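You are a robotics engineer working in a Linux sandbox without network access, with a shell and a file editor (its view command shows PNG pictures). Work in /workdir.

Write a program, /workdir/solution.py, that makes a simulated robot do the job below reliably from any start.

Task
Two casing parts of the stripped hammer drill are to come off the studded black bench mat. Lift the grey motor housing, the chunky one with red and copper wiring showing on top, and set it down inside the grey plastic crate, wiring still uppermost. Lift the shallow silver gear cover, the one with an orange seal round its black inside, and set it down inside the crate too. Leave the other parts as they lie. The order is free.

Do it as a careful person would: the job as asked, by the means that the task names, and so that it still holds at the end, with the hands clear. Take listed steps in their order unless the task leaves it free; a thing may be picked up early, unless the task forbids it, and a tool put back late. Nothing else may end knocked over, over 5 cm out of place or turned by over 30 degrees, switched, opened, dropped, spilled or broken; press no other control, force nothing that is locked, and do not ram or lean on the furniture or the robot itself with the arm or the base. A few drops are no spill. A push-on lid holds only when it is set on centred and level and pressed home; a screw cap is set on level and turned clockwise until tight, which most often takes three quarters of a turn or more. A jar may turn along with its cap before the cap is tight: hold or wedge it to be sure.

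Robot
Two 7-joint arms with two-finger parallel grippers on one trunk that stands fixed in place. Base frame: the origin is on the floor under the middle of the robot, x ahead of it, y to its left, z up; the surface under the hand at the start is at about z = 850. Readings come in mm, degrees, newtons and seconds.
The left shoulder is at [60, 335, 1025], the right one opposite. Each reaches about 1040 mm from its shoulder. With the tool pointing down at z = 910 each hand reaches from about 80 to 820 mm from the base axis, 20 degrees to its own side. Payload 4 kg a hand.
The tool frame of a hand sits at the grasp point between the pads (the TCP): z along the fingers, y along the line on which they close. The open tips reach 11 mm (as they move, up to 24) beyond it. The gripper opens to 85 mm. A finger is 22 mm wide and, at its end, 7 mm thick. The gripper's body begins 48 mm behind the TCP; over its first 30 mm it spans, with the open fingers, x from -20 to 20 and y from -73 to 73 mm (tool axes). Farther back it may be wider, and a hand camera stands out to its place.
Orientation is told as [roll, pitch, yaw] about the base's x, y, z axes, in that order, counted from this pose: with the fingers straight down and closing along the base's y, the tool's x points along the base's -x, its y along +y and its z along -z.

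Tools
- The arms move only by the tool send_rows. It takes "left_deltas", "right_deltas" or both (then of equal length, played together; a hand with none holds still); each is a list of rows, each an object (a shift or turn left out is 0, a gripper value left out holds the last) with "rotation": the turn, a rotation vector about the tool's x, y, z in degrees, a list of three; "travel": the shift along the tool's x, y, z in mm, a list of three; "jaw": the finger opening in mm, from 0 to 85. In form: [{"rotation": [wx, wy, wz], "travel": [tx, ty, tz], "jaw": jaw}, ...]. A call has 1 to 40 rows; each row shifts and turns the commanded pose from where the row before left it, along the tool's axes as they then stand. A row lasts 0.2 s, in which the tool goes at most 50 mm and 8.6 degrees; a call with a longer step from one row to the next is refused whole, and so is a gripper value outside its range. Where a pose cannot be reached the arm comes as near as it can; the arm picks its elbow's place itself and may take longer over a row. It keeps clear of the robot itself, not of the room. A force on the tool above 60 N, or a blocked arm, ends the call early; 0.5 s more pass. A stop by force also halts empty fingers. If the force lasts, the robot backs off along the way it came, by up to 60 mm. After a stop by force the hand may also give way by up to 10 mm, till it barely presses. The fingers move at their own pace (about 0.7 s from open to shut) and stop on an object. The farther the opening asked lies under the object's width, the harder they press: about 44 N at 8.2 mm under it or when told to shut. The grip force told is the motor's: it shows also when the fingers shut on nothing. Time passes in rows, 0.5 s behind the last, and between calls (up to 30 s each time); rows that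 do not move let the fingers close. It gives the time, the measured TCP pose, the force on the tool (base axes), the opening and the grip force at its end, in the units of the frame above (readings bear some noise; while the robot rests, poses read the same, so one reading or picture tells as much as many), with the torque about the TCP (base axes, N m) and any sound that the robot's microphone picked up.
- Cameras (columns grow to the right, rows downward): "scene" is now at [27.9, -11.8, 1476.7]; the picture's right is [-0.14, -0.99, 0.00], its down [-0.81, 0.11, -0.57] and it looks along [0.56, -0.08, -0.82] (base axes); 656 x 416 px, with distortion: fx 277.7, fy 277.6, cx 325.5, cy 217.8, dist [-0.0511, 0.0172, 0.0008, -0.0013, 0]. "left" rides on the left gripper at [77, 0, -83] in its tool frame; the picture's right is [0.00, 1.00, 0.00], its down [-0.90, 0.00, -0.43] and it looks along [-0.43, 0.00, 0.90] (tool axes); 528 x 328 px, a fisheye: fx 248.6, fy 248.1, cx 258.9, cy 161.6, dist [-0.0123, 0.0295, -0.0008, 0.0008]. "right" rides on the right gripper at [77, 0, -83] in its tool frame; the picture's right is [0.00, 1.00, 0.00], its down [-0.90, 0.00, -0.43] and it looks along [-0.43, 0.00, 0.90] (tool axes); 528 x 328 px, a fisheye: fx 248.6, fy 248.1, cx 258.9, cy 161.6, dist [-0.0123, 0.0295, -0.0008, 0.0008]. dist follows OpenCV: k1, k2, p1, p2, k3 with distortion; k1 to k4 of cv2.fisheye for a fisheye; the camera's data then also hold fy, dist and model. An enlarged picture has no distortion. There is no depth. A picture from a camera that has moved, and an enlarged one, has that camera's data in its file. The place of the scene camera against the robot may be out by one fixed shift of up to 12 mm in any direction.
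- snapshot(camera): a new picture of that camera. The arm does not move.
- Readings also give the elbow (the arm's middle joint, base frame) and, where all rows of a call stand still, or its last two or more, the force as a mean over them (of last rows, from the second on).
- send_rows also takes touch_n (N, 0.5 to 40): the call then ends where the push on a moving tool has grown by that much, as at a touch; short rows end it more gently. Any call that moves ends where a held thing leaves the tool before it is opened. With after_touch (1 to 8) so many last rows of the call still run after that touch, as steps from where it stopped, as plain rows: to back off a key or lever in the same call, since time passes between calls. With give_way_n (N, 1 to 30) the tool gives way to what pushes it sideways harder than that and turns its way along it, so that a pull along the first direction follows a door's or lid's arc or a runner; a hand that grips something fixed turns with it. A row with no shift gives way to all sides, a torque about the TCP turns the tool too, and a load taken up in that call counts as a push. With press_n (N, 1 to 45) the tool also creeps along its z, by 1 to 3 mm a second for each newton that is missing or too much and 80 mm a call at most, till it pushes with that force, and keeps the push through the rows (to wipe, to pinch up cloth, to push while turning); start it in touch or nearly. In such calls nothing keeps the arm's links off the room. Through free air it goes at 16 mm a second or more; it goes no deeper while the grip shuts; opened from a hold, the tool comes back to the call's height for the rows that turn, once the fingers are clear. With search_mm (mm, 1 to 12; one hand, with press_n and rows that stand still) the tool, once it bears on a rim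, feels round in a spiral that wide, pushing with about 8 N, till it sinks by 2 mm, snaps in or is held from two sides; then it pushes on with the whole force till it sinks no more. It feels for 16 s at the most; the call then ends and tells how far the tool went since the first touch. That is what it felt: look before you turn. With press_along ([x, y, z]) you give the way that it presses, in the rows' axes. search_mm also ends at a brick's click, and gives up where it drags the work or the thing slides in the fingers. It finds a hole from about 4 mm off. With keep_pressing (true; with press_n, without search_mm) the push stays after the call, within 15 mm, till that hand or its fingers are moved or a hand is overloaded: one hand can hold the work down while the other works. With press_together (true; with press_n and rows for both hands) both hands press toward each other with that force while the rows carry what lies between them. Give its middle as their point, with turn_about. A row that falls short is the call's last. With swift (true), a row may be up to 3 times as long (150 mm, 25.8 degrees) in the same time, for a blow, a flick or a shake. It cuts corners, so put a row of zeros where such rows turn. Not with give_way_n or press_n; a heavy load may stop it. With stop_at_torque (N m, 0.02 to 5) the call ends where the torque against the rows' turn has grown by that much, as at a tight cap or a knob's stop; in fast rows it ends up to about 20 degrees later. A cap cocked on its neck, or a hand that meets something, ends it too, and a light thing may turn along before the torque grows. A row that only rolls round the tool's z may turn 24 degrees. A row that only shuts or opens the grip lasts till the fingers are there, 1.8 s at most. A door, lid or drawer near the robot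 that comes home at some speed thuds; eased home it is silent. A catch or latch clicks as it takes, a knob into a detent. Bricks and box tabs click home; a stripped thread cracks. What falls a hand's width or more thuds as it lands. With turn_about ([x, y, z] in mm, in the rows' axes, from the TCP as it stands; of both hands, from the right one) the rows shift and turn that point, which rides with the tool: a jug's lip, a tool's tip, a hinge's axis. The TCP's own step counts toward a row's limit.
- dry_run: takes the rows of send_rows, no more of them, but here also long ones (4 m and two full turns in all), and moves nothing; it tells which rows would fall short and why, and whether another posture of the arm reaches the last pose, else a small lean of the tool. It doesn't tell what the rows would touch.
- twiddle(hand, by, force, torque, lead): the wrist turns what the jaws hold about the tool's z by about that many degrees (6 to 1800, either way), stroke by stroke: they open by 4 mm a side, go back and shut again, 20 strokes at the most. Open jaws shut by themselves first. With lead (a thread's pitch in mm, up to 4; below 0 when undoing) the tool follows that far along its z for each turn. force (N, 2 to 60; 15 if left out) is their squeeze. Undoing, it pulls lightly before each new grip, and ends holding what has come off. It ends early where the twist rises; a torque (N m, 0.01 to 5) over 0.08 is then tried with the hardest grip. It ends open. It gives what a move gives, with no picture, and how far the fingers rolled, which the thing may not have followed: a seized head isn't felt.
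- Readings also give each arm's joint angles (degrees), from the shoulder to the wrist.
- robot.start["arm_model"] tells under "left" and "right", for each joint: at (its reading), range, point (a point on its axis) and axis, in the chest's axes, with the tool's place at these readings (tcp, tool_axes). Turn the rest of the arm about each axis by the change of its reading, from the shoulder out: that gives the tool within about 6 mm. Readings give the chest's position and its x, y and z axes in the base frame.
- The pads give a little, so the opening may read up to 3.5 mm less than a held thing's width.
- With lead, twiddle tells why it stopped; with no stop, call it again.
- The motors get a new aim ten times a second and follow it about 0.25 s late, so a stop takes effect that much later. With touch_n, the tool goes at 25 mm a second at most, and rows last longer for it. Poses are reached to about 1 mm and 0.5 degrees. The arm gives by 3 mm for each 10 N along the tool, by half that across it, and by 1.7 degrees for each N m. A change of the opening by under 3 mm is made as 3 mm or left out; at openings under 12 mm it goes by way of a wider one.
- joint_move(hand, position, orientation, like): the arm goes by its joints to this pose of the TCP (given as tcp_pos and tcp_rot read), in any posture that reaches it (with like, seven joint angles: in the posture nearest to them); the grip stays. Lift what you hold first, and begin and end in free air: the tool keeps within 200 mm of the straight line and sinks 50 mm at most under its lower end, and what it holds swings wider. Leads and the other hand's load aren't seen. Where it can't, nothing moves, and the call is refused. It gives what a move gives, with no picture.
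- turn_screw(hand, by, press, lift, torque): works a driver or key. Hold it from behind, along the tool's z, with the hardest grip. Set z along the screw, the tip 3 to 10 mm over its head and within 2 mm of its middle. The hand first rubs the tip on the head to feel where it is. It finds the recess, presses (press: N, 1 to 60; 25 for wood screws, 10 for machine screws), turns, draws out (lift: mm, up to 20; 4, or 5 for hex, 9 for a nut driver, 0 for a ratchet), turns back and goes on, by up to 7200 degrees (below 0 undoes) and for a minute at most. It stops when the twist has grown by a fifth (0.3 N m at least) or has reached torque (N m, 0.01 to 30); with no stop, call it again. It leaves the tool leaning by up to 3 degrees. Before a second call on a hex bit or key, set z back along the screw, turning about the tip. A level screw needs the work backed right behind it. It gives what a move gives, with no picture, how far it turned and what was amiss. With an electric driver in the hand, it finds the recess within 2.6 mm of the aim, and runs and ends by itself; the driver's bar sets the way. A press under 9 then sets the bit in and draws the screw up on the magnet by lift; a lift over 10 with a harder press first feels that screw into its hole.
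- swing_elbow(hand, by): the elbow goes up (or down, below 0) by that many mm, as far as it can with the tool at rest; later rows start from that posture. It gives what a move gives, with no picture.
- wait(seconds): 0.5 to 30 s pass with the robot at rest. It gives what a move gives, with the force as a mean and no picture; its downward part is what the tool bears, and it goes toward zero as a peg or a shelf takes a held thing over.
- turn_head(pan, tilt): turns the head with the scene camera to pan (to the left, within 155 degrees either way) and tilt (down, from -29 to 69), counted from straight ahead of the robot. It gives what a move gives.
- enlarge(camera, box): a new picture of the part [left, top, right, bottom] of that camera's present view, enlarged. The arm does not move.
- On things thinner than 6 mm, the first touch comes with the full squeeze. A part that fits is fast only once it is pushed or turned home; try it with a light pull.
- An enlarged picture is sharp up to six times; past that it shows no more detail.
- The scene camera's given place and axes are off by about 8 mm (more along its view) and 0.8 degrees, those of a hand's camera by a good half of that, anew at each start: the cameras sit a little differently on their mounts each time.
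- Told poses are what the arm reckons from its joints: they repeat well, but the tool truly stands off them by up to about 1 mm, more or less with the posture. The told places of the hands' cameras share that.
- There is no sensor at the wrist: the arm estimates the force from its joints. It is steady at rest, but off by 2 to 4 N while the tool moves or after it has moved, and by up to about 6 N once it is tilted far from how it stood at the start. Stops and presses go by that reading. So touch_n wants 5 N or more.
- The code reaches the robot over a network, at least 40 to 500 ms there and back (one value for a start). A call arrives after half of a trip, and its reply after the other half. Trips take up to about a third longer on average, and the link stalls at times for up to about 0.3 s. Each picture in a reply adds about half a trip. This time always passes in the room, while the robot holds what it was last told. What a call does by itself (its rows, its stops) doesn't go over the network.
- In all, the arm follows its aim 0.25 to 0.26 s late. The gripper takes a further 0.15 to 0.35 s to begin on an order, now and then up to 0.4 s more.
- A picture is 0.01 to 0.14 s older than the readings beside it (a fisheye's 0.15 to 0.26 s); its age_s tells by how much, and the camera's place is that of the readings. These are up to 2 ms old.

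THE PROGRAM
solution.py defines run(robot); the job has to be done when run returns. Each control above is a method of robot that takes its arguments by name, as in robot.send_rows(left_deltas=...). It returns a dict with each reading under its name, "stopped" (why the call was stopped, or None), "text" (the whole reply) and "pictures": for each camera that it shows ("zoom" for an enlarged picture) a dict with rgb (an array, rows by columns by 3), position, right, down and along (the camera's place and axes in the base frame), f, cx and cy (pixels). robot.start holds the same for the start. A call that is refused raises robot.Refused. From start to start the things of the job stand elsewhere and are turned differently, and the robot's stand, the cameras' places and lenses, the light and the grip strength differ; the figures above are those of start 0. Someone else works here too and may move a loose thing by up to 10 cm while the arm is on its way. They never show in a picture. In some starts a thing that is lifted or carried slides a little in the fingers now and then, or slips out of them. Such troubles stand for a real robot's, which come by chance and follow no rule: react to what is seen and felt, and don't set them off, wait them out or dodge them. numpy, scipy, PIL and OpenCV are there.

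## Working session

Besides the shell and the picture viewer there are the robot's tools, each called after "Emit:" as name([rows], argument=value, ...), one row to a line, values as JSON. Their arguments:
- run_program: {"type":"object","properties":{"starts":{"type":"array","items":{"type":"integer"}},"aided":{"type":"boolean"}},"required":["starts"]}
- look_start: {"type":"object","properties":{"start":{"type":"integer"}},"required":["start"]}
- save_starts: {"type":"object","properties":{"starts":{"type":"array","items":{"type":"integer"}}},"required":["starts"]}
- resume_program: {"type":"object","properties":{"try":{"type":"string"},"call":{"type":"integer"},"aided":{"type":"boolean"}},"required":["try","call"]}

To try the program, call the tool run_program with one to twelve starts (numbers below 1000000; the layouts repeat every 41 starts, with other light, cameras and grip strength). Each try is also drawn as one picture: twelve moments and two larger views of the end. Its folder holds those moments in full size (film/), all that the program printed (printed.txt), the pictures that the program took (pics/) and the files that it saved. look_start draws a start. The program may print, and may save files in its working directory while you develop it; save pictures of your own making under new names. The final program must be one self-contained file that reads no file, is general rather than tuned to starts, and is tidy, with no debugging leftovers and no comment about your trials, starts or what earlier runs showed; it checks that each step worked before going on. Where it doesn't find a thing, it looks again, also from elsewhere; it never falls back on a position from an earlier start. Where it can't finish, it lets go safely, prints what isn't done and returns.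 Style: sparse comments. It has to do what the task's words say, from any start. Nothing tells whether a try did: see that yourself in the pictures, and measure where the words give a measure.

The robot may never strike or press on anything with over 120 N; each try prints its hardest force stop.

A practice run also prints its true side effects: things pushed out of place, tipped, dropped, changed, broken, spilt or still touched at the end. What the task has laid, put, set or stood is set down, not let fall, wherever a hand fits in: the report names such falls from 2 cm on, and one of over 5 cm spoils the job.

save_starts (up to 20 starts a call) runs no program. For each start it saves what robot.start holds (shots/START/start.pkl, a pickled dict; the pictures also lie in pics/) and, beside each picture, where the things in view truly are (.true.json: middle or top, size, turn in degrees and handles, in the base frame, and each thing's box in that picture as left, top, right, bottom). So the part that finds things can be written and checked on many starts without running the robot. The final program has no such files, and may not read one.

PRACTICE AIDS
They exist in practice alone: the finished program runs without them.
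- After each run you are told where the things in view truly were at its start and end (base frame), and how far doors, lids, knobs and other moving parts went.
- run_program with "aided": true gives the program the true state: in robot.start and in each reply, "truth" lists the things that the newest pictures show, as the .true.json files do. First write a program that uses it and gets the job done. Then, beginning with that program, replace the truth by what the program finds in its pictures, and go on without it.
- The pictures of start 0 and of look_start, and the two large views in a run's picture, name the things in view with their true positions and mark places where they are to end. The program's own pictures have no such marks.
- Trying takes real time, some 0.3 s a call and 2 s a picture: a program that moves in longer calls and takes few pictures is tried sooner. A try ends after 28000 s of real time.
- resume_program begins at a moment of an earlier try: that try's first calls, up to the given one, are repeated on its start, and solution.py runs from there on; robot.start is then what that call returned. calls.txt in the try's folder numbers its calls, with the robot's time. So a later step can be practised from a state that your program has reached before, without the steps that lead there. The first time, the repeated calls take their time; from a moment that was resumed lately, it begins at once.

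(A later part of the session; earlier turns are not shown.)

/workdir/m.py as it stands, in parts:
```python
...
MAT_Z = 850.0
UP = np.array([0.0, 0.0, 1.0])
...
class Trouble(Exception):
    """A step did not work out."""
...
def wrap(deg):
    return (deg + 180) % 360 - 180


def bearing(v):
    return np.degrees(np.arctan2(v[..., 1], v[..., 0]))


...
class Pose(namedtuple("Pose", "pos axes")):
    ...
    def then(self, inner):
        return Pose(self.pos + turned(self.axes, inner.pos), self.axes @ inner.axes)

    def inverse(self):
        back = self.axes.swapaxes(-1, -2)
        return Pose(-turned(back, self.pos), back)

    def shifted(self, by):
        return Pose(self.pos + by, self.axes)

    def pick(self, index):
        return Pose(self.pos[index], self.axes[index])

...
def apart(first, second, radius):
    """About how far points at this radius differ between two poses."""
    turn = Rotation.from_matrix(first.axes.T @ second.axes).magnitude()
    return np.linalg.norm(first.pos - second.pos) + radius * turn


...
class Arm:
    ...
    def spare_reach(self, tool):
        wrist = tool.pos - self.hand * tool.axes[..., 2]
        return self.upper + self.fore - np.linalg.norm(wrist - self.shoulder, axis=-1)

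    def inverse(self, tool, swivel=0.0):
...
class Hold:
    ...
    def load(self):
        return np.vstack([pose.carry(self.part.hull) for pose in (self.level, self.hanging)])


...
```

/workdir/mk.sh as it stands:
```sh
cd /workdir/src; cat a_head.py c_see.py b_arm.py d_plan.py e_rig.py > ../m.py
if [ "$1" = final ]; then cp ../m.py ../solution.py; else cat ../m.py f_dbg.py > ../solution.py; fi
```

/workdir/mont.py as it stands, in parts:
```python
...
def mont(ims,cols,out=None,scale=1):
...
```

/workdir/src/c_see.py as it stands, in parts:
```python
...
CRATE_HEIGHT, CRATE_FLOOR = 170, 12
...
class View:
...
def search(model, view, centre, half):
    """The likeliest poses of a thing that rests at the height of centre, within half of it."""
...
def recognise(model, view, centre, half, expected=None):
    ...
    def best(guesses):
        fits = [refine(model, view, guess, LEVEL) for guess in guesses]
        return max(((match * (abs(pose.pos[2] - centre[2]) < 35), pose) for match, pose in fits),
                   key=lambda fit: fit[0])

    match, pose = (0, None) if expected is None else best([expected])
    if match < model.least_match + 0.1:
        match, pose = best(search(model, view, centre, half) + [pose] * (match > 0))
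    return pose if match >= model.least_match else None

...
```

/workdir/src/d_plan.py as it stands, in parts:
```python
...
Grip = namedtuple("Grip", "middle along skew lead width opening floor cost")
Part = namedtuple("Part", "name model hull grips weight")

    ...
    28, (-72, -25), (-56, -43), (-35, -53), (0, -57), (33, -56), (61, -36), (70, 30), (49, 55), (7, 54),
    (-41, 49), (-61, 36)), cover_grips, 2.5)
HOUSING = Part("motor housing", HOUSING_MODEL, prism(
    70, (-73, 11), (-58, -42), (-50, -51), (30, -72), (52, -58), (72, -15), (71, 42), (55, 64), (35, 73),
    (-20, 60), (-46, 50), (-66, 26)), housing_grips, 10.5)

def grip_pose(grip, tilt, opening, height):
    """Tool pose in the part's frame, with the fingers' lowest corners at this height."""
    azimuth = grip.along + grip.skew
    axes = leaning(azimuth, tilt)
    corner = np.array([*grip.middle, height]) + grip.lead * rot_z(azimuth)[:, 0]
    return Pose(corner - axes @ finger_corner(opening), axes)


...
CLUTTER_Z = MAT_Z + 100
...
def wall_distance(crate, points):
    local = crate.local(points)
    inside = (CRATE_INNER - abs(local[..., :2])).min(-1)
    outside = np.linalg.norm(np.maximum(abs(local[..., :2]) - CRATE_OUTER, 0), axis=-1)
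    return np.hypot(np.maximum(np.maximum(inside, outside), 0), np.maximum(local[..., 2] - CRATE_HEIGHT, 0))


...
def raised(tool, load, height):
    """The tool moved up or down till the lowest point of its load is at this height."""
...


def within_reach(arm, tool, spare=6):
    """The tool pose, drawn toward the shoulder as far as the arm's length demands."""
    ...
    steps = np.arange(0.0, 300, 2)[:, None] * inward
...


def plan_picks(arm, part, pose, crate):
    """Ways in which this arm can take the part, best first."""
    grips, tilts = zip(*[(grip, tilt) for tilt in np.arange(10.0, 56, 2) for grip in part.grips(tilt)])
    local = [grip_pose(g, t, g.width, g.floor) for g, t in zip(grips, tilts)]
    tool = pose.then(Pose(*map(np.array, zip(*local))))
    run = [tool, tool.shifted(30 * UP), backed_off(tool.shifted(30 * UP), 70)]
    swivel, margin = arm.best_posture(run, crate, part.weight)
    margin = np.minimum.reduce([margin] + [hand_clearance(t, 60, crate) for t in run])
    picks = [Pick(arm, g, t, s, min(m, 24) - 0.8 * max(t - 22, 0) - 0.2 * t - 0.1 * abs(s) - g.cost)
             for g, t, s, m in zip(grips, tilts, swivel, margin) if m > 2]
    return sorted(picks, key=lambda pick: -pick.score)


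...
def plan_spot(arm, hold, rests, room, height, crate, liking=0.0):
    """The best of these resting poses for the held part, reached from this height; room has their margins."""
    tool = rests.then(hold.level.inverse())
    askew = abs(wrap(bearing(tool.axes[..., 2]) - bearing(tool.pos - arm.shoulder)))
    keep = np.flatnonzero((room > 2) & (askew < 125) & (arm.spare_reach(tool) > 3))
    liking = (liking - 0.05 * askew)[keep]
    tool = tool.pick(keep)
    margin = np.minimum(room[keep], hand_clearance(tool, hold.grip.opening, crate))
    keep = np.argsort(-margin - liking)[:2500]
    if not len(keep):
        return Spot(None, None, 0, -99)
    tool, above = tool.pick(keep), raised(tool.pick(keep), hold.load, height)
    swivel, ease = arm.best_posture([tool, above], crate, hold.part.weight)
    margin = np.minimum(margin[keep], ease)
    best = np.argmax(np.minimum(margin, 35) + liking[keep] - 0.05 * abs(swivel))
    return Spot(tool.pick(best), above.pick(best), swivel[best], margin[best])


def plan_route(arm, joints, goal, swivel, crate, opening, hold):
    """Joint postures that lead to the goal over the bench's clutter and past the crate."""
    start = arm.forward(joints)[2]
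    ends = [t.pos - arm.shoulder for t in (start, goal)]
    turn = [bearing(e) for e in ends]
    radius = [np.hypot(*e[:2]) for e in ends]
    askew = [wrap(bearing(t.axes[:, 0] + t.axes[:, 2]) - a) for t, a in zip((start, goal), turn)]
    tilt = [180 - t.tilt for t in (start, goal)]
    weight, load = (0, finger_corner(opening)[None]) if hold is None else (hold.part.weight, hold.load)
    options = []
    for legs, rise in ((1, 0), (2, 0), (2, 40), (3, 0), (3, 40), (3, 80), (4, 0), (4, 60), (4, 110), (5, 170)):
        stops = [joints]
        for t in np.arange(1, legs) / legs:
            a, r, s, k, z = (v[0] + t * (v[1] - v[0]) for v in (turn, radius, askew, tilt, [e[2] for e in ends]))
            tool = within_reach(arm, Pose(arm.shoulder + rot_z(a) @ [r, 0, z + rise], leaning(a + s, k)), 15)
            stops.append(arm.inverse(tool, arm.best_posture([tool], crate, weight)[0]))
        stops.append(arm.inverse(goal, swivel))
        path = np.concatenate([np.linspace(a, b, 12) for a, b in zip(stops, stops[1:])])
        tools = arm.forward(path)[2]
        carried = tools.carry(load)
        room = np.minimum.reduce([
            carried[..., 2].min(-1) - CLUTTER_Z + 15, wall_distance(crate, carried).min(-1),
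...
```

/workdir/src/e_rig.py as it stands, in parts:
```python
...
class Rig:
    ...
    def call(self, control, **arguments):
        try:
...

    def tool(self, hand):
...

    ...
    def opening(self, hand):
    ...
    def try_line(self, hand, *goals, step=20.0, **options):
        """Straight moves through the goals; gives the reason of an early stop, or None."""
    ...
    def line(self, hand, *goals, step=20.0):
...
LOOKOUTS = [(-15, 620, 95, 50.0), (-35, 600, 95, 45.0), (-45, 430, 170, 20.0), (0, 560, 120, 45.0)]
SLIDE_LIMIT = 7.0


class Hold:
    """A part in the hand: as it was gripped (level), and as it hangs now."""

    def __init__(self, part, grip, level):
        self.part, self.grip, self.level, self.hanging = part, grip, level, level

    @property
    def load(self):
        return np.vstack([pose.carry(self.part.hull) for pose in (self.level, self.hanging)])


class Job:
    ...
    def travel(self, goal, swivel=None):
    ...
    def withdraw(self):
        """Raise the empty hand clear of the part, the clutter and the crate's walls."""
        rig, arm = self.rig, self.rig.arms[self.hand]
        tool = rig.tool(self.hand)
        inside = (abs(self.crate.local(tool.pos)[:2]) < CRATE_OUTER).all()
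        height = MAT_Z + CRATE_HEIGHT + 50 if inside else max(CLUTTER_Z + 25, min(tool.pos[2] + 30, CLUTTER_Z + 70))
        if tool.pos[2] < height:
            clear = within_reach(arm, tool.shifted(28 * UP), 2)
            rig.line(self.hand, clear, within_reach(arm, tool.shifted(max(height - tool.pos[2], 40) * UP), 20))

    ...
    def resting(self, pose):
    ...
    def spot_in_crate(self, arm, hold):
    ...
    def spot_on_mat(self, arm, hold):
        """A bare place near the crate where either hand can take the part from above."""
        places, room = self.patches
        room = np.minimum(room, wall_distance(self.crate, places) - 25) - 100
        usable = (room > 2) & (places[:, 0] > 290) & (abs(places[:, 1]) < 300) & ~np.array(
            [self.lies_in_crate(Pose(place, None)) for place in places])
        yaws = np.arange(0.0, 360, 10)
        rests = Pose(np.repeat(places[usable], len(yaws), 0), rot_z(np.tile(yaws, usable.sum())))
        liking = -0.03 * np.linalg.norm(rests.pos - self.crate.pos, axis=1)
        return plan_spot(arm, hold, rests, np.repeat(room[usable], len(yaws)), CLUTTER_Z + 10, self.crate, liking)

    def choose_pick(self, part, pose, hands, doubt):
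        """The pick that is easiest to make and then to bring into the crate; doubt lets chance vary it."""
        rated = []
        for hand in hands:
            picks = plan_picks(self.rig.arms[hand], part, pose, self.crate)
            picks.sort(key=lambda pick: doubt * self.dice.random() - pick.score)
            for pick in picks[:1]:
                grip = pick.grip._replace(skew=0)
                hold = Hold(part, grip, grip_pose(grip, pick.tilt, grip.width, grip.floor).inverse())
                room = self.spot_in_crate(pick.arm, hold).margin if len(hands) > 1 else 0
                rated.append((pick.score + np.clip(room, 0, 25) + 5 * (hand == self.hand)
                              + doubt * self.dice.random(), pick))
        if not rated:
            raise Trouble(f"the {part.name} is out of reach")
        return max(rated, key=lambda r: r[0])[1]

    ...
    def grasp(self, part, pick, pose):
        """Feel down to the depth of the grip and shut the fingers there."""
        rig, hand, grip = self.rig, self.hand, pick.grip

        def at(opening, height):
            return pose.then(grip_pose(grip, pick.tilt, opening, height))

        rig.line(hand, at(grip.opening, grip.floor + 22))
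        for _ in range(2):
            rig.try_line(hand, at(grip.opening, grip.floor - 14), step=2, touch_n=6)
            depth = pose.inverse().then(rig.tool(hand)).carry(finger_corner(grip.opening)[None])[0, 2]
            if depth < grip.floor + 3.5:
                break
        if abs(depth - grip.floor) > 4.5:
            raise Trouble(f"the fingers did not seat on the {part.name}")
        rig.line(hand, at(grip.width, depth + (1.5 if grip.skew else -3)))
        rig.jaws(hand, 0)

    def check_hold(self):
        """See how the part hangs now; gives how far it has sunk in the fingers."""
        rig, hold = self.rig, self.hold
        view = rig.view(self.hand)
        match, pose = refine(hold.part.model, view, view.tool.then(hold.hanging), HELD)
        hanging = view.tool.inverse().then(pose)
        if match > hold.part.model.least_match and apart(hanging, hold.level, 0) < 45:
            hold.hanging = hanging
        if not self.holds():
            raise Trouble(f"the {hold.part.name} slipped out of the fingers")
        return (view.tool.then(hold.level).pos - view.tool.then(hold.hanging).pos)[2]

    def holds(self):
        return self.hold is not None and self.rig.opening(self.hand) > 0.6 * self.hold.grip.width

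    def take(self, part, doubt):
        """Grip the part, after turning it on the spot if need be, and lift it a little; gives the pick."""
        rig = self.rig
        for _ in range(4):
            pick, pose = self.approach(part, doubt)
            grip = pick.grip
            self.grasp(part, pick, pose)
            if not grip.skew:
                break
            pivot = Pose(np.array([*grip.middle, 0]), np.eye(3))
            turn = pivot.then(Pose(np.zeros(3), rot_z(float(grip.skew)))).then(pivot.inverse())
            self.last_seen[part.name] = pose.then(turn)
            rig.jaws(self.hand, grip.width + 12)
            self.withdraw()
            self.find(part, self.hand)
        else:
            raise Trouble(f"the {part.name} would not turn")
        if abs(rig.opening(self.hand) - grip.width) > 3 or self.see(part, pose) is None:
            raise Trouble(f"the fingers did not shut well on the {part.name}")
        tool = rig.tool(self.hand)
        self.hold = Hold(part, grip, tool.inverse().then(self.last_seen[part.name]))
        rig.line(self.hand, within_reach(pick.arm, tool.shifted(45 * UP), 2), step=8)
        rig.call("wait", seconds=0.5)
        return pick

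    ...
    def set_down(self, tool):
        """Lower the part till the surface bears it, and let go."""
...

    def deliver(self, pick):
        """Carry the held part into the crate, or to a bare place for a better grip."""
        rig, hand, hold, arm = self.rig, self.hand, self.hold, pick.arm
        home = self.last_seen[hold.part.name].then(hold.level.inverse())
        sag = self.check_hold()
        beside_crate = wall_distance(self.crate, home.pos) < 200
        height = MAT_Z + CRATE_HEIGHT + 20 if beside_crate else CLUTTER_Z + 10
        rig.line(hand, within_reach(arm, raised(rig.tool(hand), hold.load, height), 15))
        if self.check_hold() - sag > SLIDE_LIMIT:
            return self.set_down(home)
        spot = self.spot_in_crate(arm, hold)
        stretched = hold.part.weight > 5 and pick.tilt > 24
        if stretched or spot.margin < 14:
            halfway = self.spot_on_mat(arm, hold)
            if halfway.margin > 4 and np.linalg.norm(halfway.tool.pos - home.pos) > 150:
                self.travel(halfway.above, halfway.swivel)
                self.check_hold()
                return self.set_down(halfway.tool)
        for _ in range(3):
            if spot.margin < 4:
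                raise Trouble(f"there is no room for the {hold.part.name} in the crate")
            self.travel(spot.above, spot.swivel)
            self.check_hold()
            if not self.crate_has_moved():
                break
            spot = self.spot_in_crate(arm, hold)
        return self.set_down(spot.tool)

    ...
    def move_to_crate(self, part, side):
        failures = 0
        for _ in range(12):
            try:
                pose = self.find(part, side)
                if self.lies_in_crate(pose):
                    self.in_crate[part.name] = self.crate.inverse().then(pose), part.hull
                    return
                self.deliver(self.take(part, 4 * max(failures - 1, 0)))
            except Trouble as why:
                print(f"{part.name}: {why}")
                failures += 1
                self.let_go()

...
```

View /workdir/runs/025_start3/film.png

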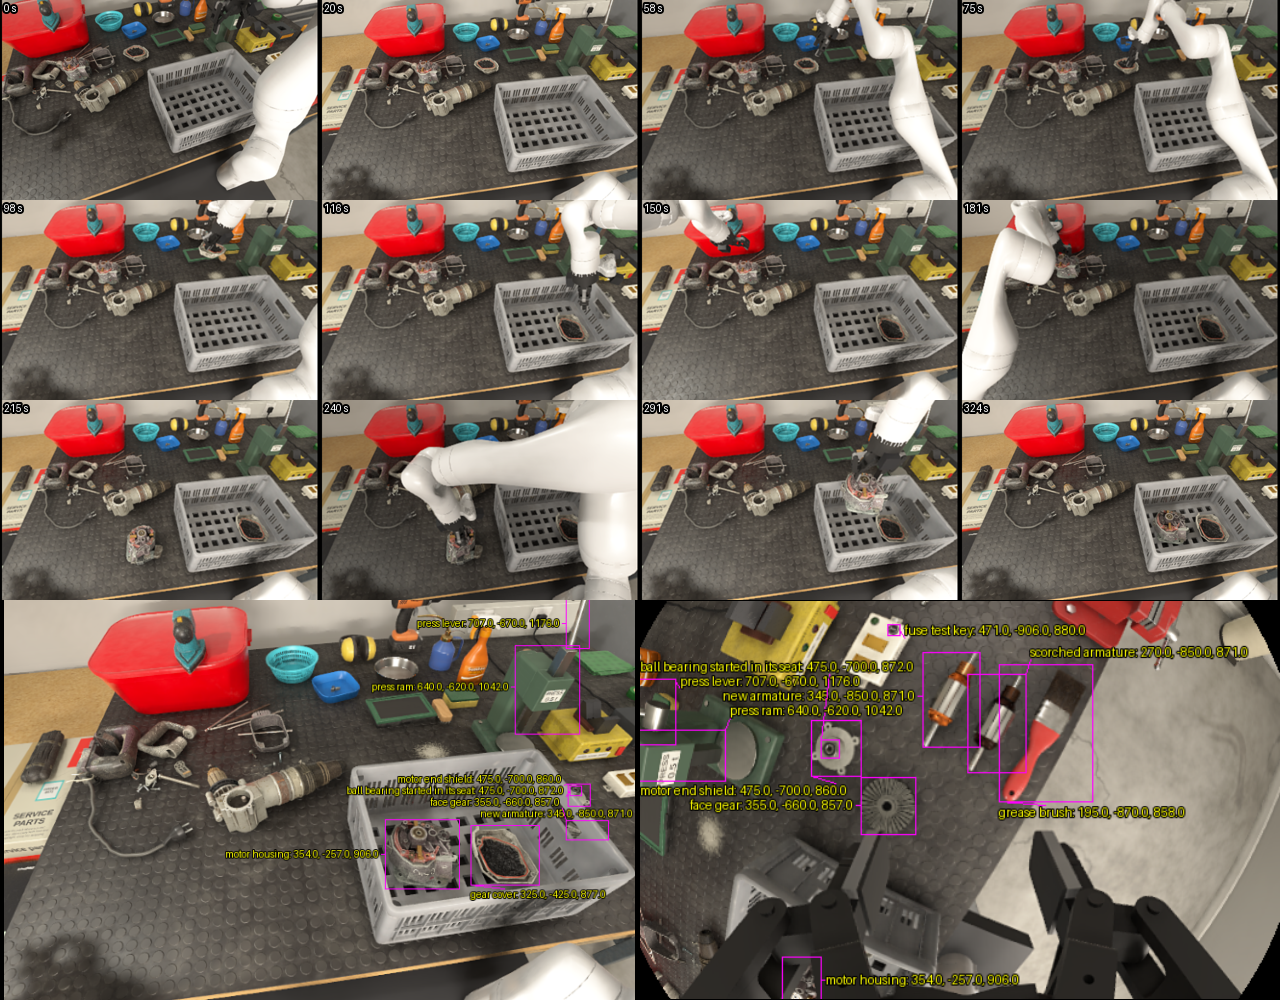

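```bash
cd /workdir; ls runs | tr '\n' ' '; echo; grep -l "left the tool" runs/*/printed.txt runs/*/log.txt 2>/dev/null; grep -h "left the tool" runs/02[0-4]*/printed.txt runs/01*/printed.txt | cut -c1-220 | head -40; ls src/old
```

```text
004_start3 005_start3 006_start3 007_start11 007_start24 008_start13 009_start13 010_start13 011_start13 012_start0 012_start11 012_start14 012_start2 012_start7 013_start13 013_start14 013_start2 013_start7 014_start0 014_start13 014_start2 014_start7 015_start13 015_start14 015_start2 015_start7 016_start13 017_start13 018_start7 019_start2 020_start13 020_start2 020_start42 020_start44 020_start45 020_start47 020_start49 020_start7 021_start14 021_start2 021_start3 021_start5 022_start0 022_start13 022_start24 022_start45 022_start47 022_start8 023_start0 023_start13 023_start45 023_start47 024_start13 024_start2 024_start24 024_start45 024_start47 024_start8 025_start0 025_start3 
runs/008_start13/printed.txt
runs/009_start13/printed.txt
runs/010_start13/printed.txt
runs/011_start13/printed.txt
runs/012_start0/printed.txt
runs/012_start14/printed.txt
runs/012_start2/printed.txt
runs/012_start7/printed.txt
runs/013_start2/printed.txt
runs/013_start7/printed.txt
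runs/014_start13/printed.txt
runs/014_start2/printed.txt
runs/014_start7/printed.txt
runs/015_start13/printed.txt
runs/015_start14/printed.txt
runs/015_start2/printed.txt
runs/015_start7/printed.txt
runs/018_start7/printed.txt
runs/019_start2/printed.txt
runs/020_start2/printed.txt
runs/020_start45/printed.txt
runs/020_start7/printed.txt
runs/021_start3/printed.txt
runs/022_start0/printed.txt
runs/022_start13/printed.txt
runs/022_start45/printed.txt
runs/025_start0/printed.txt
runs/025_start3/printed.txt
runs/025_start0/log.txt
runs/025_start3/log.txt
19.0 send_rows left [781.2, 241.8, 972.5] [-0.3, 27.5, 174.3] F [-0.5, 2.2, -1.5] [-0.29, 0.02, -0.16] w 0.0 9.4 q [34, 52, 61, 66, -56, 60, 29] stopped in row 4 (left hand): the held thing left the tool; the commanded p
33.9 send_rows left [740.6, 242.2, 1047.0] [0.5, 27.7, 174.2] F [-0.9, 0.8, -0.2] [-0.1, -0.03, -0.2] w 38.9 2.0 q [37, 43, 64, 68, -51, 65, 28] stopped in row 5 (left hand): the held thing left the tool; the commanded p
44.1 send_rows left [676.9, 194.2, 1052.0] [0.0, 42.8, 169.9] F [-1.5, 1.8, -0.2] [-0.36, -0.33, -0.02] w 1.2 2.3 q [62, 38, 81, 99, -73, 46, 54] stopped in row 5 (left hand): the held thing left the tool; the commanded 
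23.3 send_rows left [826.9, 243.0, 972.3] [0.3, 39.7, 170.6] F [1.4, -1.0, 1.0] [0.14, 0.28, -0.05] w 8.8 2.0 q [33, 53, 61, 72, -74, 49, 48] stopped in row 5 (left hand): the held thing left the tool; the commanded pose
59.8 send_rows right [786.5, -97.9, 927.6] [-0.1, 32.2, -150.3] F [-1.3, 3.2, -1.2] [-0.11, -0.24, -0.32] w 0.0 26.9 q [14, 48, -1, 64, -12, 37, 23] stopped in row 5 (right hand): the held thing left the tool; the comman
27.8 send_rows right [801.0, -156.5, 929.4] [-0.2, 24.1, 138.9] F [0.7, 0.1, 0.0] [-0.07, 0.06, -0.33] w 0.0 31.0 q [22, 64, 4, 24, 18, 80, -63] stopped in row 5 (right hand): the held thing left the tool; the commanded 
48.3 send_rows right [741.2, -154.3, 1056.6] [0.2, 24.5, 139.3] F [1.0, -0.9, -0.4] [0.04, -0.02, -0.29] w 0.0 35.1 q [24, 52, 2, 29, 20, 89, -62] stopped in row 6 (right hand): the held thing left the tool; the commande
22.1 send_rows right [900.3, -201.7, 928.7] [0.1, 33.1, 162.0] F [0.0, -1.1, -0.3] [-0.04, 0.0, 0.25] w 0.0 16.6 q [15, 68, -1, 22, 21, 63, -38] stopped in row 5 (right hand): the held thing left the tool; the commanded 
51.8 send_rows right [881.0, -203.5, 953.8] [-0.2, 32.7, 162.2] F [-0.2, -0.8, 0.0] [-0.04, 0.09, 0.27] w 0.0 16.6 q [15, 62, 2, 30, 17, 61, -37] stopped in row 6 (right hand): the held thing left the tool; the commanded
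37.6 send_rows right [795.9, -186.2, 928.8] [0.4, 18.3, 144.4] F [1.4, 2.1, -2.4] [-0.39, 0.17, -0.23] w 0.0 16.3 q [17, 63, 0, 26, 15, 80, -54] stopped in row 5 (right hand): the held thing left the tool; the commanded 
72.3 send_rows left [791.6, 140.6, 1101.9] [0.4, 50.4, -171.1] F [-0.6, -4.3, -2.3] [0.6, -0.53, 0.4] w 11.2 1.7 q [58, 51, 79, 71, -52, 43, 2] stopped in row 5 (left hand): the held thing left the tool; the commanded po
35.7 send_rows left [726.9, 145.1, 1098.6] [4.0, 50.1, -168.5] F [-0.7, -4.0, -1.2] [0.31, -0.39, 0.35] w 0.0 17.4 q [68, 44, 80, 86, -51, 36, 7] stopped in row 7 (left hand): the held thing left the tool; the commanded 
44.9 send_rows left [746.9, 195.9, 1084.7] [3.3, 42.4, -168.8] F [-3.3, -1.9, -0.3] [-0.07, -0.53, 0.17] w 0.0 32.9 q [56, 45, 79, 78, -54, 49, 12] stopped in row 3 (left hand): the held thing left the tool; the commande
34.4 send_rows left [763.8, 144.1, 1081.4] [3.7, 45.2, -169.1] F [1.5, -0.3, 0.6] [0.21, 0.14, 0.03] w 0.0 19.4 q [58, 48, 77, 75, -53, 46, 5] stopped in row 6 (left hand): the held thing left the tool; the commanded pos
25.5 send_rows left [750.7, 249.0, 1092.8] [3.0, 27.8, -169.7] F [-1.2, 1.2, -1.6] [-0.14, -0.1, 0.09] w 0.0 30.5 q [37, 44, 68, 58, -47, 72, 7] stopped in row 5 (left hand): the held thing left the tool; the commanded p
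21.0 send_rows left [824.7, 249.7, 970.0] [3.4, 40.1, -169.3] F [3.5, -1.2, 0.5] [0.13, 0.29, 0.07] w 24.4 2.0 q [37, 53, 59, 72, -59, 40, 18] stopped in row 4 (left hand): the held thing left the tool; the commanded pos
19.7 send_rows right [778.9, -105.8, 915.4] [-0.4, 15.8, 175.1] F [0.4, -0.6, 1.6] [-0.11, 0.24, 0.02] w 0.0 35.7 q [20, 59, 0, 36, 7, 71, -26] stopped in row 3 (right hand): the held thing left the tool; the commanded p
21.6 send_rows right [823.4, -104.9, 916.0] [0.1, 25.1, 175.1] F [-0.7, -0.2, -0.5] [0.05, -0.21, 0.08] w 0.0 30.3 q [20, 60, -1, 38, 13, 60, -30] stopped in row 3 (right hand): the held thing left the tool; the commande
27.2 send_rows right [873.5, -229.6, 972.3] [0.2, 40.0, 176.1] F [-0.3, -0.9, -0.5] [-0.02, -0.04, 0.25] w 0.0 16.5 q [10, 50, -1, 56, 18, 36, -25] stopped in row 5 (right hand): the held thing left the tool; the command
31.6 send_rows right [767.9, -103.8, 1000.7] [0.0, 16.1, 174.8] F [2.4, -0.6, 0.6] [0.04, 0.26, 0.18] w 0.0 35.7 q [22, 57, 5, 25, 2, 84, -24] stopped in row 4 (right hand): the held thing left the tool; the commanded po
33.1 send_rows right [796.4, -102.6, 1051.9] [-0.2, 25.4, 174.7] F [-0.1, 0.1, 0.8] [0.21, -0.03, 0.05] w 0.0 30.6 q [22, 54, 0, 25, 11, 78, -27] stopped in row 4 (right hand): the held thing left the tool; the commanded
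28.6 send_rows left [800.8, 153.9, 1078.0] [0.3, 54.7, 168.3] F [-1.5, -4.0, -2.9] [0.27, -0.67, 0.45] w 0.0 16.9 q [51, 48, 74, 84, -90, 43, 57] stopped in row 5 (left hand): the held thing left the tool; the commanded 
16.0 send_rows left [825.1, 142.4, 975.4] [0.2, 46.0, 168.3] F [1.3, -1.0, -0.4] [0.11, 0.23, 0.06] w 40.0 1.9 q [45, 56, 67, 76, -85, 43, 49] stopped in row 4 (left hand): the held thing left the tool; the commanded pos
32.5 send_rows left [751.4, 247.2, 1101.8] [0.4, 27.4, 168.2] F [-0.4, 0.7, -1.6] [-0.06, -0.1, -0.11] w 1.5 1.7 q [32, 44, 67, 56, -55, 77, 31] stopped in row 6 (left hand): the held thing left the tool; the commanded p
22.6 send_rows left [827.9, 241.6, 974.4] [0.5, 39.9, 168.4] F [2.4, -0.8, -0.1] [0.11, 0.22, 0.07] w 42.1 0.0 q [32, 53, 60, 71, -76, 50, 50] stopped in row 4 (left hand): the held thing left the tool; the commanded pos
23.6 send_rows left [826.8, 242.3, 978.4] [0.5, 39.9, 168.5] F [2.0, -1.8, -0.6] [0.02, 0.11, 0.12] w 0.0 30.8 q [32, 53, 61, 71, -75, 50, 50] stopped in row 1 (left hand): the held thing left the tool; the commanded pos
31.7 send_rows left [828.0, 240.8, 976.2] [0.3, 39.9, 168.3] F [2.8, -1.9, 0.9] [0.3, 0.31, 0.12] w 36.9 1.8 q [32, 53, 61, 71, -75, 50, 50] stopped in row 1 (left hand): the held thing left the tool; the commanded pose 
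63.5 send_rows left [752.9, 246.6, 1102.7] [0.5, 27.4, 168.0] F [-1.6, 2.5, -1.3] [-0.27, -0.16, -0.11] w 12.6 1.6 q [31, 44, 66, 55, -54, 77, 31] stopped in row 3 (left hand): the held thing left the tool; the commanded
c_parts_tmp.py
c_see.py
d_plan.py
e_rig.py
f_aided.py
f_dbg.py
f_exp.py
f_exp_c.py
f_exp_h.py
f_exp_h2.py
```

```bash
cd /workdir; sed -n 40,60p runs/025_start3/log.txt | cut -c1-220; cat > t8.py <<'E'
from vt import *
import sys
P=pickle.load(open(sys.argv[1]+'/pics.pkl','rb'))
mont.mont([P[int(i)][2]['rgb'][...,::-1].copy() for i in sys.argv[2:]],3,'v/a.png',1.1)
E
python t8.py runs/025_start3 8 9 10 11 12 13
```

```text
86.6 send_rows right [757.0, -156.8, 935.1] [-0.3, 23.7, -95.1] F [-1.5, 1.3, -3.2] w 5.2 31.9 q [4, 63, -2, 26, -22, 87, 81]  
87.8 pic 9 right [('motor', [772.0, 186.0, 894.0], -90.0, 0), ('gear ', [789.0, -147.0, 903.0], 29.0, 8), ('finis', [340.0, -330.0, 935.0], -90.0, 0)]
   held 0.75 [786.8, -147.9, 887.1] tilt 9.1
   check_hold 4.2
91.2 send_rows right [731.4, -158.9, 1018.8] [-0.3, 23.6, -95.1] F [-1.1, 0.6, -3.0] w 5.2 32.4 q [4, 57, -2, 24, -22, 95, 78]  
91.2 pic 10 right [('motor', [772.0, 186.0, 894.0], -90.0, 0), ('gear ', [763.0, -150.0, 986.0], 29.0, 8), ('finis', [340.0, -330.0, 935.0], -90.0, 0)]
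   held 0.75 [761.1, -150.0, 971.0] tilt 9.1
   check_hold 4.4
   spot_in_crate ([348.0, -429.0, 905.0], -123.0, 0.0, 28.7)
97.5 joint_move right [622.8, -299.5, 1089.6] [0.0, 23.5, -163.7] F [-1.0, 1.2, -4.3] w 5.2 32.1 q [0, 18, 1, 81, -8, 58, 20]  
102.7 joint_move right [490.2, -390.0, 1121.7] [-0.2, 23.9, 126.8] F [1.0, 2.6, -4.4] w 5.2 32.0 q [11, 6, 6, 91, 21, 71, -64]  
106.6 joint_move right [348.0, -429.4, 1113.1] [0.3, 23.9, 57.9] F [1.0, 0.1, -3.1] w 5.2 31.7 q [1, 6, 1, 92, 20, 95, -124]  
106.6 pic 11 right [('motor', [772.0, 186.0, 894.0], -90.0, 0), ('gear ', [317.0, -423.0, 1072.0], -178.0, 15), ('finis', [340.0, -330.0, 935.0], -90.0, 0)]
   held 0.43 [318.4, -424.3, 1055.7] tilt 8.9
   check_hold 4.4
106.6 pic 12 scene [('motor', [772.0, 186.0, 894.0], -90.0, 0), ('gear ', [317.0, -423.0, 1072.0], -178.0, 15), ('finis', [340.0, -330.0, 935.0], -90.0, 0)]
   rest 0.75 [326.6, -340.0, 858.9] 89.9
   crate_has_moved False
114.2 send_rows right [347.9, -428.4, 1024.9] [0.5, 24.0, 58.0] F [-0.5, 1.6, -0.2] w 0.0 24.1 q [2, 10, 1, 105, 20, 80, -129] stopped in row 23 (right hand): the held thing left the tool; the commanded pose is now th ['
115.7 send_rows right [347.6, -428.5, 1025.1] [0.5, 24.0, 58.0] F [-0.5, 1.9, -0.3] w 22.0 0.0 q [2, 10, 1, 105, 20, 80, -129]  
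117.1 send_rows right [347.8, -428.6, 1070.0] [0.4, 23.9, 58.0] F [0.7, 0.6, -1.3] w 22.0 0.2 q [2, 7, 1, 99, 20, 88, -126]  
```

View /workdir/v/a.png

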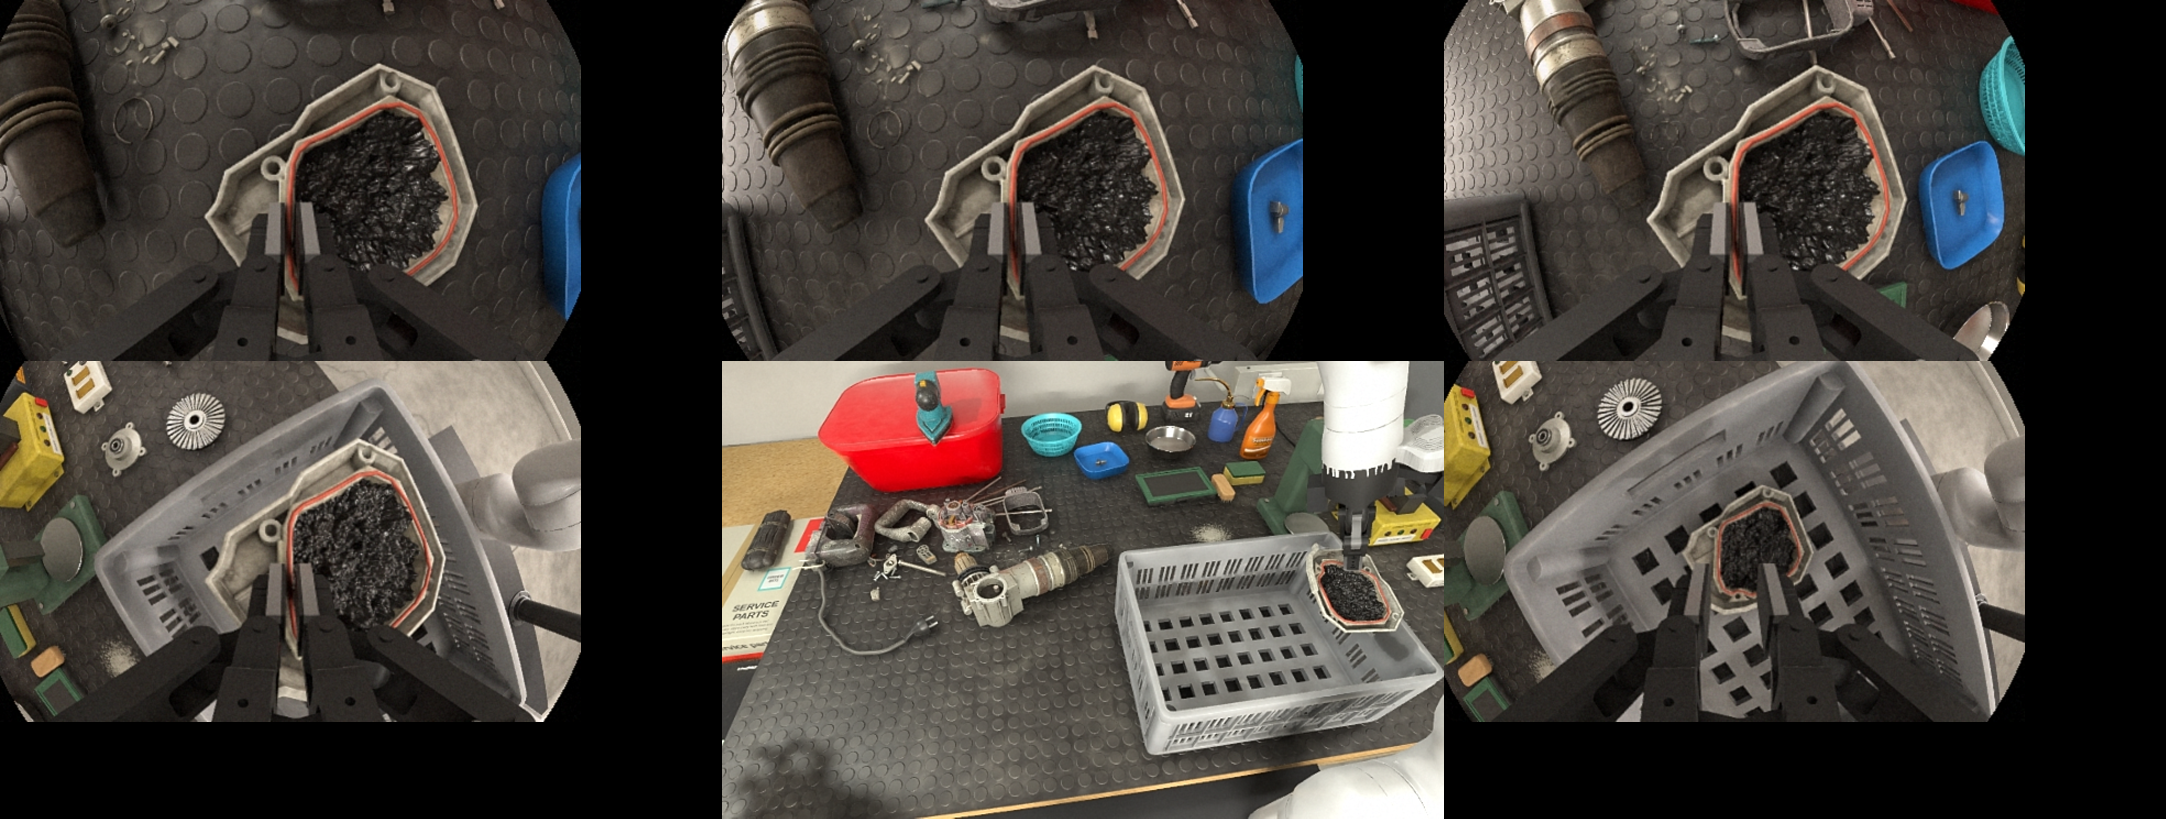

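```bash
cd /workdir; cat src/old/f_exp_c.py | head -80; for r in 022_start0 022_start13 023_start0; do echo == $r; cut -c1-170 runs/$r/printed.txt | head -70; done
```

```text
def run2(robot):
    rig=Rig(robot)
    for t in robot.start['truth']: TRUTH[t['name']]=t
    h='right';arm=rig.arms[h];N='gear cover';p=truth(N);cr=truth('finished-work crate')
    pk=max(plan_picks(arm,COVER,p,cr),key=lambda p:p.score);g=pk.grip
    out=[]
    def rel(tag):
        t=TRUTH[N];T=rig.tool(h)
        out.append((*T.local(np.array(t['centre'],float)).round().astype(int).tolist(),t['tilt'],rig.opening(h)))
        return rig.opening(h)>1.5
    def corners():
        t=rig.tool(h);w=rig.opening(h)
        print('corners',p.local(t.carry(np.array([[-11,s*w/2,tip_reach(w)] for s in(1,-1)]))).round(1).tolist(),w,rig.now[h+'_grip_force'])
    t=rig.tool(h);rig.line(h,t.shifted(max(1170-t.pos[2],1)*UP),step=45)
    v=within_reach(arm,backed_off(pk.tool,70).shifted(40*UP));rig.travel(h,v,pk.swivel,cr);rig.picture(h)
    for d in (90,70,50,30,15):
        rig.line(h,backed_off(pk.tool,d),jaw=g.opening,step=15)
        if np.linalg.norm(truth(N).pos-p.pos)>3:
            print('MOVED',d,rig.tool(h).pos,p.pos,truth(N).pos);rig.call('wait',seconds=1);p=truth(N);print(p.pos);pk=max(plan_picks(arm,COVER,p,cr),key=lambda p:p.score);g=pk.grip
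            rig.line(h,rig.tool(h).shifted(30*UP));rig.travel(h,backed_off(pk.tool,70),pk.swivel,cr)
    rig.line(h,backed_off(pk.tool,10),jaw=g.opening,step=15)
    rig.line(h,backed_off(pk.tool,-10),step=2,touch_n=6);corners()
    t=rig.tool(h);z=p.local(t.carry(np.array([[-11,0,tip_reach(rig.opening(h))]])))[0,2]
    rig.line(h,pk.tool.shifted(UP*np.clip(z+1-g.depth,-3,2)))
    rig.jaws(h,0);corners();rel(0)
    rig.line(h,rig.tool(h).shifted(30*UP),step=8);rel('lift')
    rig.line(h,within_reach(arm,backed_off(rig.tool(h),40).shifted(40*UP)),step=15);rel('up')
    a=rig.tool(h);b=a.shifted(np.array([-20.,0,100]))
    for k in range(14):
        rig.line(h,(b,a)[k%2],step=20)
        if not rel(k): break
    print(g,pk.tilt,len(out),out,TRUTH[N]['centre'])
== 022_start0
MOVED
diag skew 20 tilt 24 ([[-21.0, 5.9, 17.0], [-44.6, 11.7, 17.2]], 24.3) ([[-29.3, 9.0, 18.8], [-34.1, 12.0, 18.8]], 5.7) moved [ 8. -5.  0.] 18 0 42.4
27.8 send_rows right [801.0, -156.5, 929.4] [-0.2, 24.1, 138.9] F [0.7, 0.1, 0.0] [-0.07, 0.06, -0.33] w 0.0 31.0 q [22, 64, 4, 24, 18, 80, -63] stopped in row 5 (right h
   35 [(0, -5, 32, 30, 0, 5.7), (35, -19, 31, 62, 0, 0.0)]
diag skew 0 tilt 24 ([[-22.9, 2.5, 17.3], [-42.7, 15.9, 17.3]], 23.9) ([[-29.4, 8.1, 20.2], [-34.2, 11.2, 20.1]], 5.7) moved [ 0.  0. -1.] -1 1 42.2
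48.3 send_rows right [741.2, -154.3, 1056.6] [0.2, 24.5, 139.3] F [1.0, -0.9, -0.4] [0.04, -0.02, -0.29] w 0.0 35.1 q [24, 52, 2, 29, 20, 89, -62] stopped in row 6 (right
   175 [(0, -4, 32, 31, 1, 5.7), (35, -5, 31, 34, 8, 5.3), (175, -67, -56, 180, 0, 0.0)]
== 022_start13
diag skew 20 tilt 33 ([[-41.4, 17.5, 17.2], [-18.0, 11.7, 17.3]], 24.1) ([[-30.7, 16.4, 18.6], [-26.3, 13.4, 18.6]], 5.4) moved [-10.   2.   0.] 20 0 19.5
22.1 send_rows right [900.3, -201.7, 928.7] [0.1, 33.1, 162.0] F [0.0, -1.1, -0.3] [-0.04, 0.0, 0.25] w 0.0 16.6 q [15, 68, -1, 22, 21, 63, -38] stopped in row 5 (right h
   35 [(0, -16, -32, 25, 0, 5.4), (35, -35, -31, 53, 0, 0.0)]
diag skew 0 tilt 33 ([[-39.1, 20.5, 17.1], [-19.1, 7.1, 17.1]], 24.1) ([[-31.4, 15.2, 17.9], [-26.9, 12.2, 17.9]], 5.4) moved [0. 0. 0.] 0 0 20.2
51.8 send_rows right [881.0, -203.5, 953.8] [-0.2, 32.7, 162.2] F [-0.2, -0.8, 0.0] [-0.04, 0.09, 0.27] w 0.0 16.6 q [15, 62, 2, 30, 17, 61, -37] stopped in row 6 (right 
   712 [(0, -16, -32, 23, 0, 5.4), (35, -19, -30, 28, 10, 5.1), (497, -20, -29, 33, 14, 5.4), (712, -56, 31, 70, 0, 0.0)]
== 023_start0
top 0 36 z 18.8 21.2 N 41.5 1462 (30, 1, 6.5) [(40, 37, 11, 5.3), (272, 39, 13, 4.9)]
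diag 20 24 z 17.1 17.9 N 42.0 1480 (29, 0, 6.1) [(40, 34, 8, 5.3), (1081, 40, 13, 5.3)]
diag 0 21 z 17.4 18.3 N 41.4 1259 (29, 1, 5.7) [(40, 37, 11, 5.3), (176, 41, 14, 5.3), (800, 41, 16, 5.3), (1070, 45, 21, 5.3)]
diag 0 21 z 17.4 17.8 N 34.9 40 (28, 1, 5.7) [(40, 68, 0, 0.0)]
diag 0 21 z 17.3 18.0 N 39.6 1292 (28, 1, 5.7) [(40, 33, 8, 5.3), (313, 39, 12, 5.3), (807, 43, 17, 5.3), (1292, 48, 25, 4.2)]
diag 0 21 z 17.2 17.7 N 41.3 1257 (28, 0, 5.7) [(40, 33, 7, 5.3), (114, 38, 11, 5.3), (797, 41, 15, 5.3), (933, 43, 17, 5.3), (990, 45, 21, 5.3)]
diag 0 21 z 17.2 19.3 N 41.9 1042 (29, 1, 5.7) [(40, 33, 7, 5.3), (1012, 38, 11, 5.3)]
```

```bash
cd /workdir; python - <<'E'
def sub(f,*pairs):
    s=open(f).read()
    for a,b in pairs:
        assert s.count(a)==1,(f,a,s.count(a))
        s=s.replace(a,b)
    open(f,'w').write(s)
sub('src/c_see.py',
("""        return max(((match * (abs(pose.pos[2] - centre[2]) < 35), pose) for match, pose in fits),
                   key=lambda fit: fit[0])

    match, pose = (0, None) if expected is None else best([expected])
    if match < model.least_match + 0.1:
        match, pose = best(search(model, view, centre, half) + [pose] * (match > 0))
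""","""        return max([fit for fit in fits if abs(fit[1].pos[2] - centre[2]) < 35],
                   key=lambda fit: fit[0], default=(0, None))

    match, pose = best([] if expected is None else [expected])
    if match < model.least_match + 0.1:
        match, pose = best(search(model, view, centre, half) + ([] if pose is None else [pose]))
"""))
sub('src/d_plan.py',
('"name model hull grips weight")','"name model hull grips weight sag")'),
("cover_grips, 2.5)","cover_grips, 2.5, 7.5)"),
("housing_grips, 10.5)","housing_grips, 10.5, 4.5)"),
("""    askew = abs(wrap(bearing(tool.axes[..., 2]) - bearing(tool.pos - arm.shoulder)))
    keep = np.flatnonzero((room > 2) & (askew < 125) & (arm.spare_reach(tool) > 3))
    liking = (liking - 0.05 * askew)[keep]
""","""    turn = askew(arm, tool)
    keep = np.flatnonzero((room > 2) & (abs(turn) < 125) & (arm.spare_reach(tool) > 3))
    way = np.linalg.norm(tool.pos - hold.home.pos, axis=-1) + abs(turn - askew(arm, hold.home))
    liking = (liking - 0.03 * abs(turn) - 0.025 * way)[keep]
"""),
("keep = np.argsort(-margin - liking)[:2500]","keep = np.argsort(-np.minimum(margin, 30) - liking)[:2500]"),
("np.minimum(margin, 35) + liking[keep]","np.minimum(margin, 30) + liking[keep]"),
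("""def plan_picks(""","""def askew(arm, tool):
    \"\"\"How far the tool is turned from facing away from the shoulder.\"\"\"
    return wrap(bearing(tool.axes[..., 0] + tool.axes[..., 2]) - bearing(tool.pos - arm.shoulder))


def plan_picks("""),
("""    askew = [wrap(bearing(t.axes[:, 0] + t.axes[:, 2]) - a) for t, a in zip((start, goal), turn)]
""","""    skew = [askew(arm, t) for t in (start, goal)]
"""),
("(turn, radius, askew, tilt,","(turn, radius, skew, tilt,"))
sub('src/e_rig.py',
("SLIDE_LIMIT = 7.0\n",""),
('''    """A part in the hand: as it was gripped (level), and as it hangs now."""

    def __init__(self, part, grip, level):
        self.part, self.grip, self.level, self.hanging = part, grip, level, level
''','''    """A part taken with the tool at home: as it was gripped (level), and as it hangs now."""

    def __init__(self, part, grip, home, pose):
        self.part, self.grip, self.home = part, grip, home
        self.level = self.hanging = home.inverse().then(pose)
'''),
("hold = Hold(part, grip, grip_pose(grip, pick.tilt, grip.width, grip.floor).inverse())",
 "hold = Hold(part, grip, pose.then(grip_pose(grip, pick.tilt, grip.width, grip.floor)), pose)"),
("liking = -0.03 * np.linalg.norm(rests.pos - self.crate.pos, axis=1)","liking = -0.04 * np.linalg.norm(rests.pos - self.crate.pos, axis=1)"),
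("if match > hold.part.model.least_match and apart","if match > 0.6 * hold.part.model.least_match and apart"),
("""        return self.hold is not None and self.rig.opening(self.hand) > 0.6 * self.hold.grip.width
""","""        return (self.hold is not None and self.rig.now[f"{self.hand}_grip_force"] > 8
                and self.rig.opening(self.hand) > 0.4 * self.hold.grip.width)
"""),
("and lift it a little; gives the pick.","and hold it; gives the pick."),
("""        tool = rig.tool(self.hand)
        self.hold = Hold(part, grip, tool.inverse().then(self.last_seen[part.name]))
        rig.line(self.hand, within_reach(pick.arm, tool.shifted(45 * UP), 2), step=8)
        rig.call("wait", seconds=0.5)
""","""        self.hold = Hold(part, grip, rig.tool(self.hand), self.last_seen[part.name])
"""),
("""        for _ in range(2):
            rig.try_line(hand, tool.shifted(40 * UP), tool.shifted(-20 * UP), step=4, touch_n=hold.part.weight + 5)
            if not self.holds() or rig.tool(hand).pos[2] < tool.pos[2] + 20:
                break
""","""        rig.line(hand, within_reach(rig.arms[hand], tool.shifted(40 * UP), 2), step=15)
        for _ in range(2):
            rig.try_line(hand, tool, tool.shifted(-20 * UP), step=4, touch_n=hold.part.weight + 5)
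            if not self.holds():
                raise Trouble(f"the {hold.part.name} slipped out of the fingers")
            if rig.tool(hand).pos[2] < tool.pos[2] + 20:
                break
"""),
("""    def deliver(self, pick):
        \"\"\"Carry the held part into the crate, or to a bare place for a better grip.\"\"\"
        rig, hand, hold, arm = self.rig, self.hand, self.hold, pick.arm
        home = self.last_seen[hold.part.name].then(hold.level.inverse())
        sag = self.check_hold()
        beside_crate = wall_distance(self.crate, home.pos) < 200
        height = MAT_Z + CRATE_HEIGHT + 20 if beside_crate else CLUTTER_Z + 10
        rig.line(hand, within_reach(arm, raised(rig.tool(hand), hold.load, height), 15))
        if self.check_hold() - sag > SLIDE_LIMIT:
            return self.set_down(home)
        spot = self.spot_in_crate(arm, hold)
        stretched = hold.part.weight > 5 and pick.tilt > 24
        if stretched or spot.margin < 14:
            halfway = self.spot_on_mat(arm, hold)
            if halfway.margin > 4 and np.linalg.norm(halfway.tool.pos - home.pos) > 150:
                self.travel(halfway.above, halfway.swivel)
                self.check_hold()
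                return self.set_down(halfway.tool)
""","""    def deliver(self, pick, fussy):
        \"\"\"Carry the held part into the crate; set it down for a new grip where this one will not do.\"\"\"
        rig, hand, hold, arm = self.rig, self.hand, self.hold, pick.arm
        spot, halfway = self.spot_in_crate(arm, hold), self.spot_on_mat(arm, hold)
        beside_crate = wall_distance(self.crate, hold.home.pos) < 160
        height = MAT_Z + CRATE_HEIGHT + 20 if beside_crate else CLUTTER_Z + 20
        rig.line(hand, within_reach(arm, hold.home.shifted(40 * UP), 2),
                 within_reach(arm, raised(hold.home, hold.load, height), 15), step=12)
        if self.check_hold() > hold.part.sag and fussy:
            return self.set_down(hold.home)
        heavy = hold.part.weight > 5
        if (heavy or spot.margin < 14) and halfway.margin > 4 and apart(halfway.tool, hold.home, 0) > 250:
            self.travel(halfway.above, halfway.swivel)
            if self.check_hold() > hold.part.sag or spot.margin < 14 or pick.tilt > 30:
                return self.set_down(halfway.tool)
"""),
("""            home = self.last_seen[hold.part.name].then(hold.level.inverse())
            try:
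                if np.linalg.norm((rig.tool(hand).pos - home.pos)[:2]) > 80:
                    self.travel(within_reach(rig.arms[hand], raised(home, hold.load, CLUTTER_Z + 10), 15))
                return self.set_down(home)
            except Trouble:
                rig.try_line(hand, raised(rig.tool(hand), hold.load, MAT_Z - 30), step=4,
                             touch_n=hold.part.weight + 5)
        self.hold = None
""","""            try:
                if np.linalg.norm((rig.tool(hand).pos - hold.home.pos)[:2]) > 80:
                    self.travel(within_reach(rig.arms[hand], raised(hold.home, hold.load, CLUTTER_Z + 10), 15))
                return self.set_down(hold.home)
            except Trouble:
                if self.holds():
                    rig.try_line(hand, raised(rig.tool(hand), hold.load, MAT_Z - 30), step=4,
                                 touch_n=hold.part.weight + 5)
        if hold is not None:
            self.last_seen[hold.part.name] = self.resting(rig.tool(hand).then(hold.level))
        self.hold = None
"""),
("""        for _ in range(12):
            try:""","""        for attempt in range(12):
            try:"""),
("self.deliver(self.take(part, 4 * max(failures - 1, 0)))","self.deliver(self.take(part, 4 * max(failures - 1, 0)), fussy=attempt < 3)"),
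)
E
sh mk.sh; python -c "import m"
```

```text
(no output)
```

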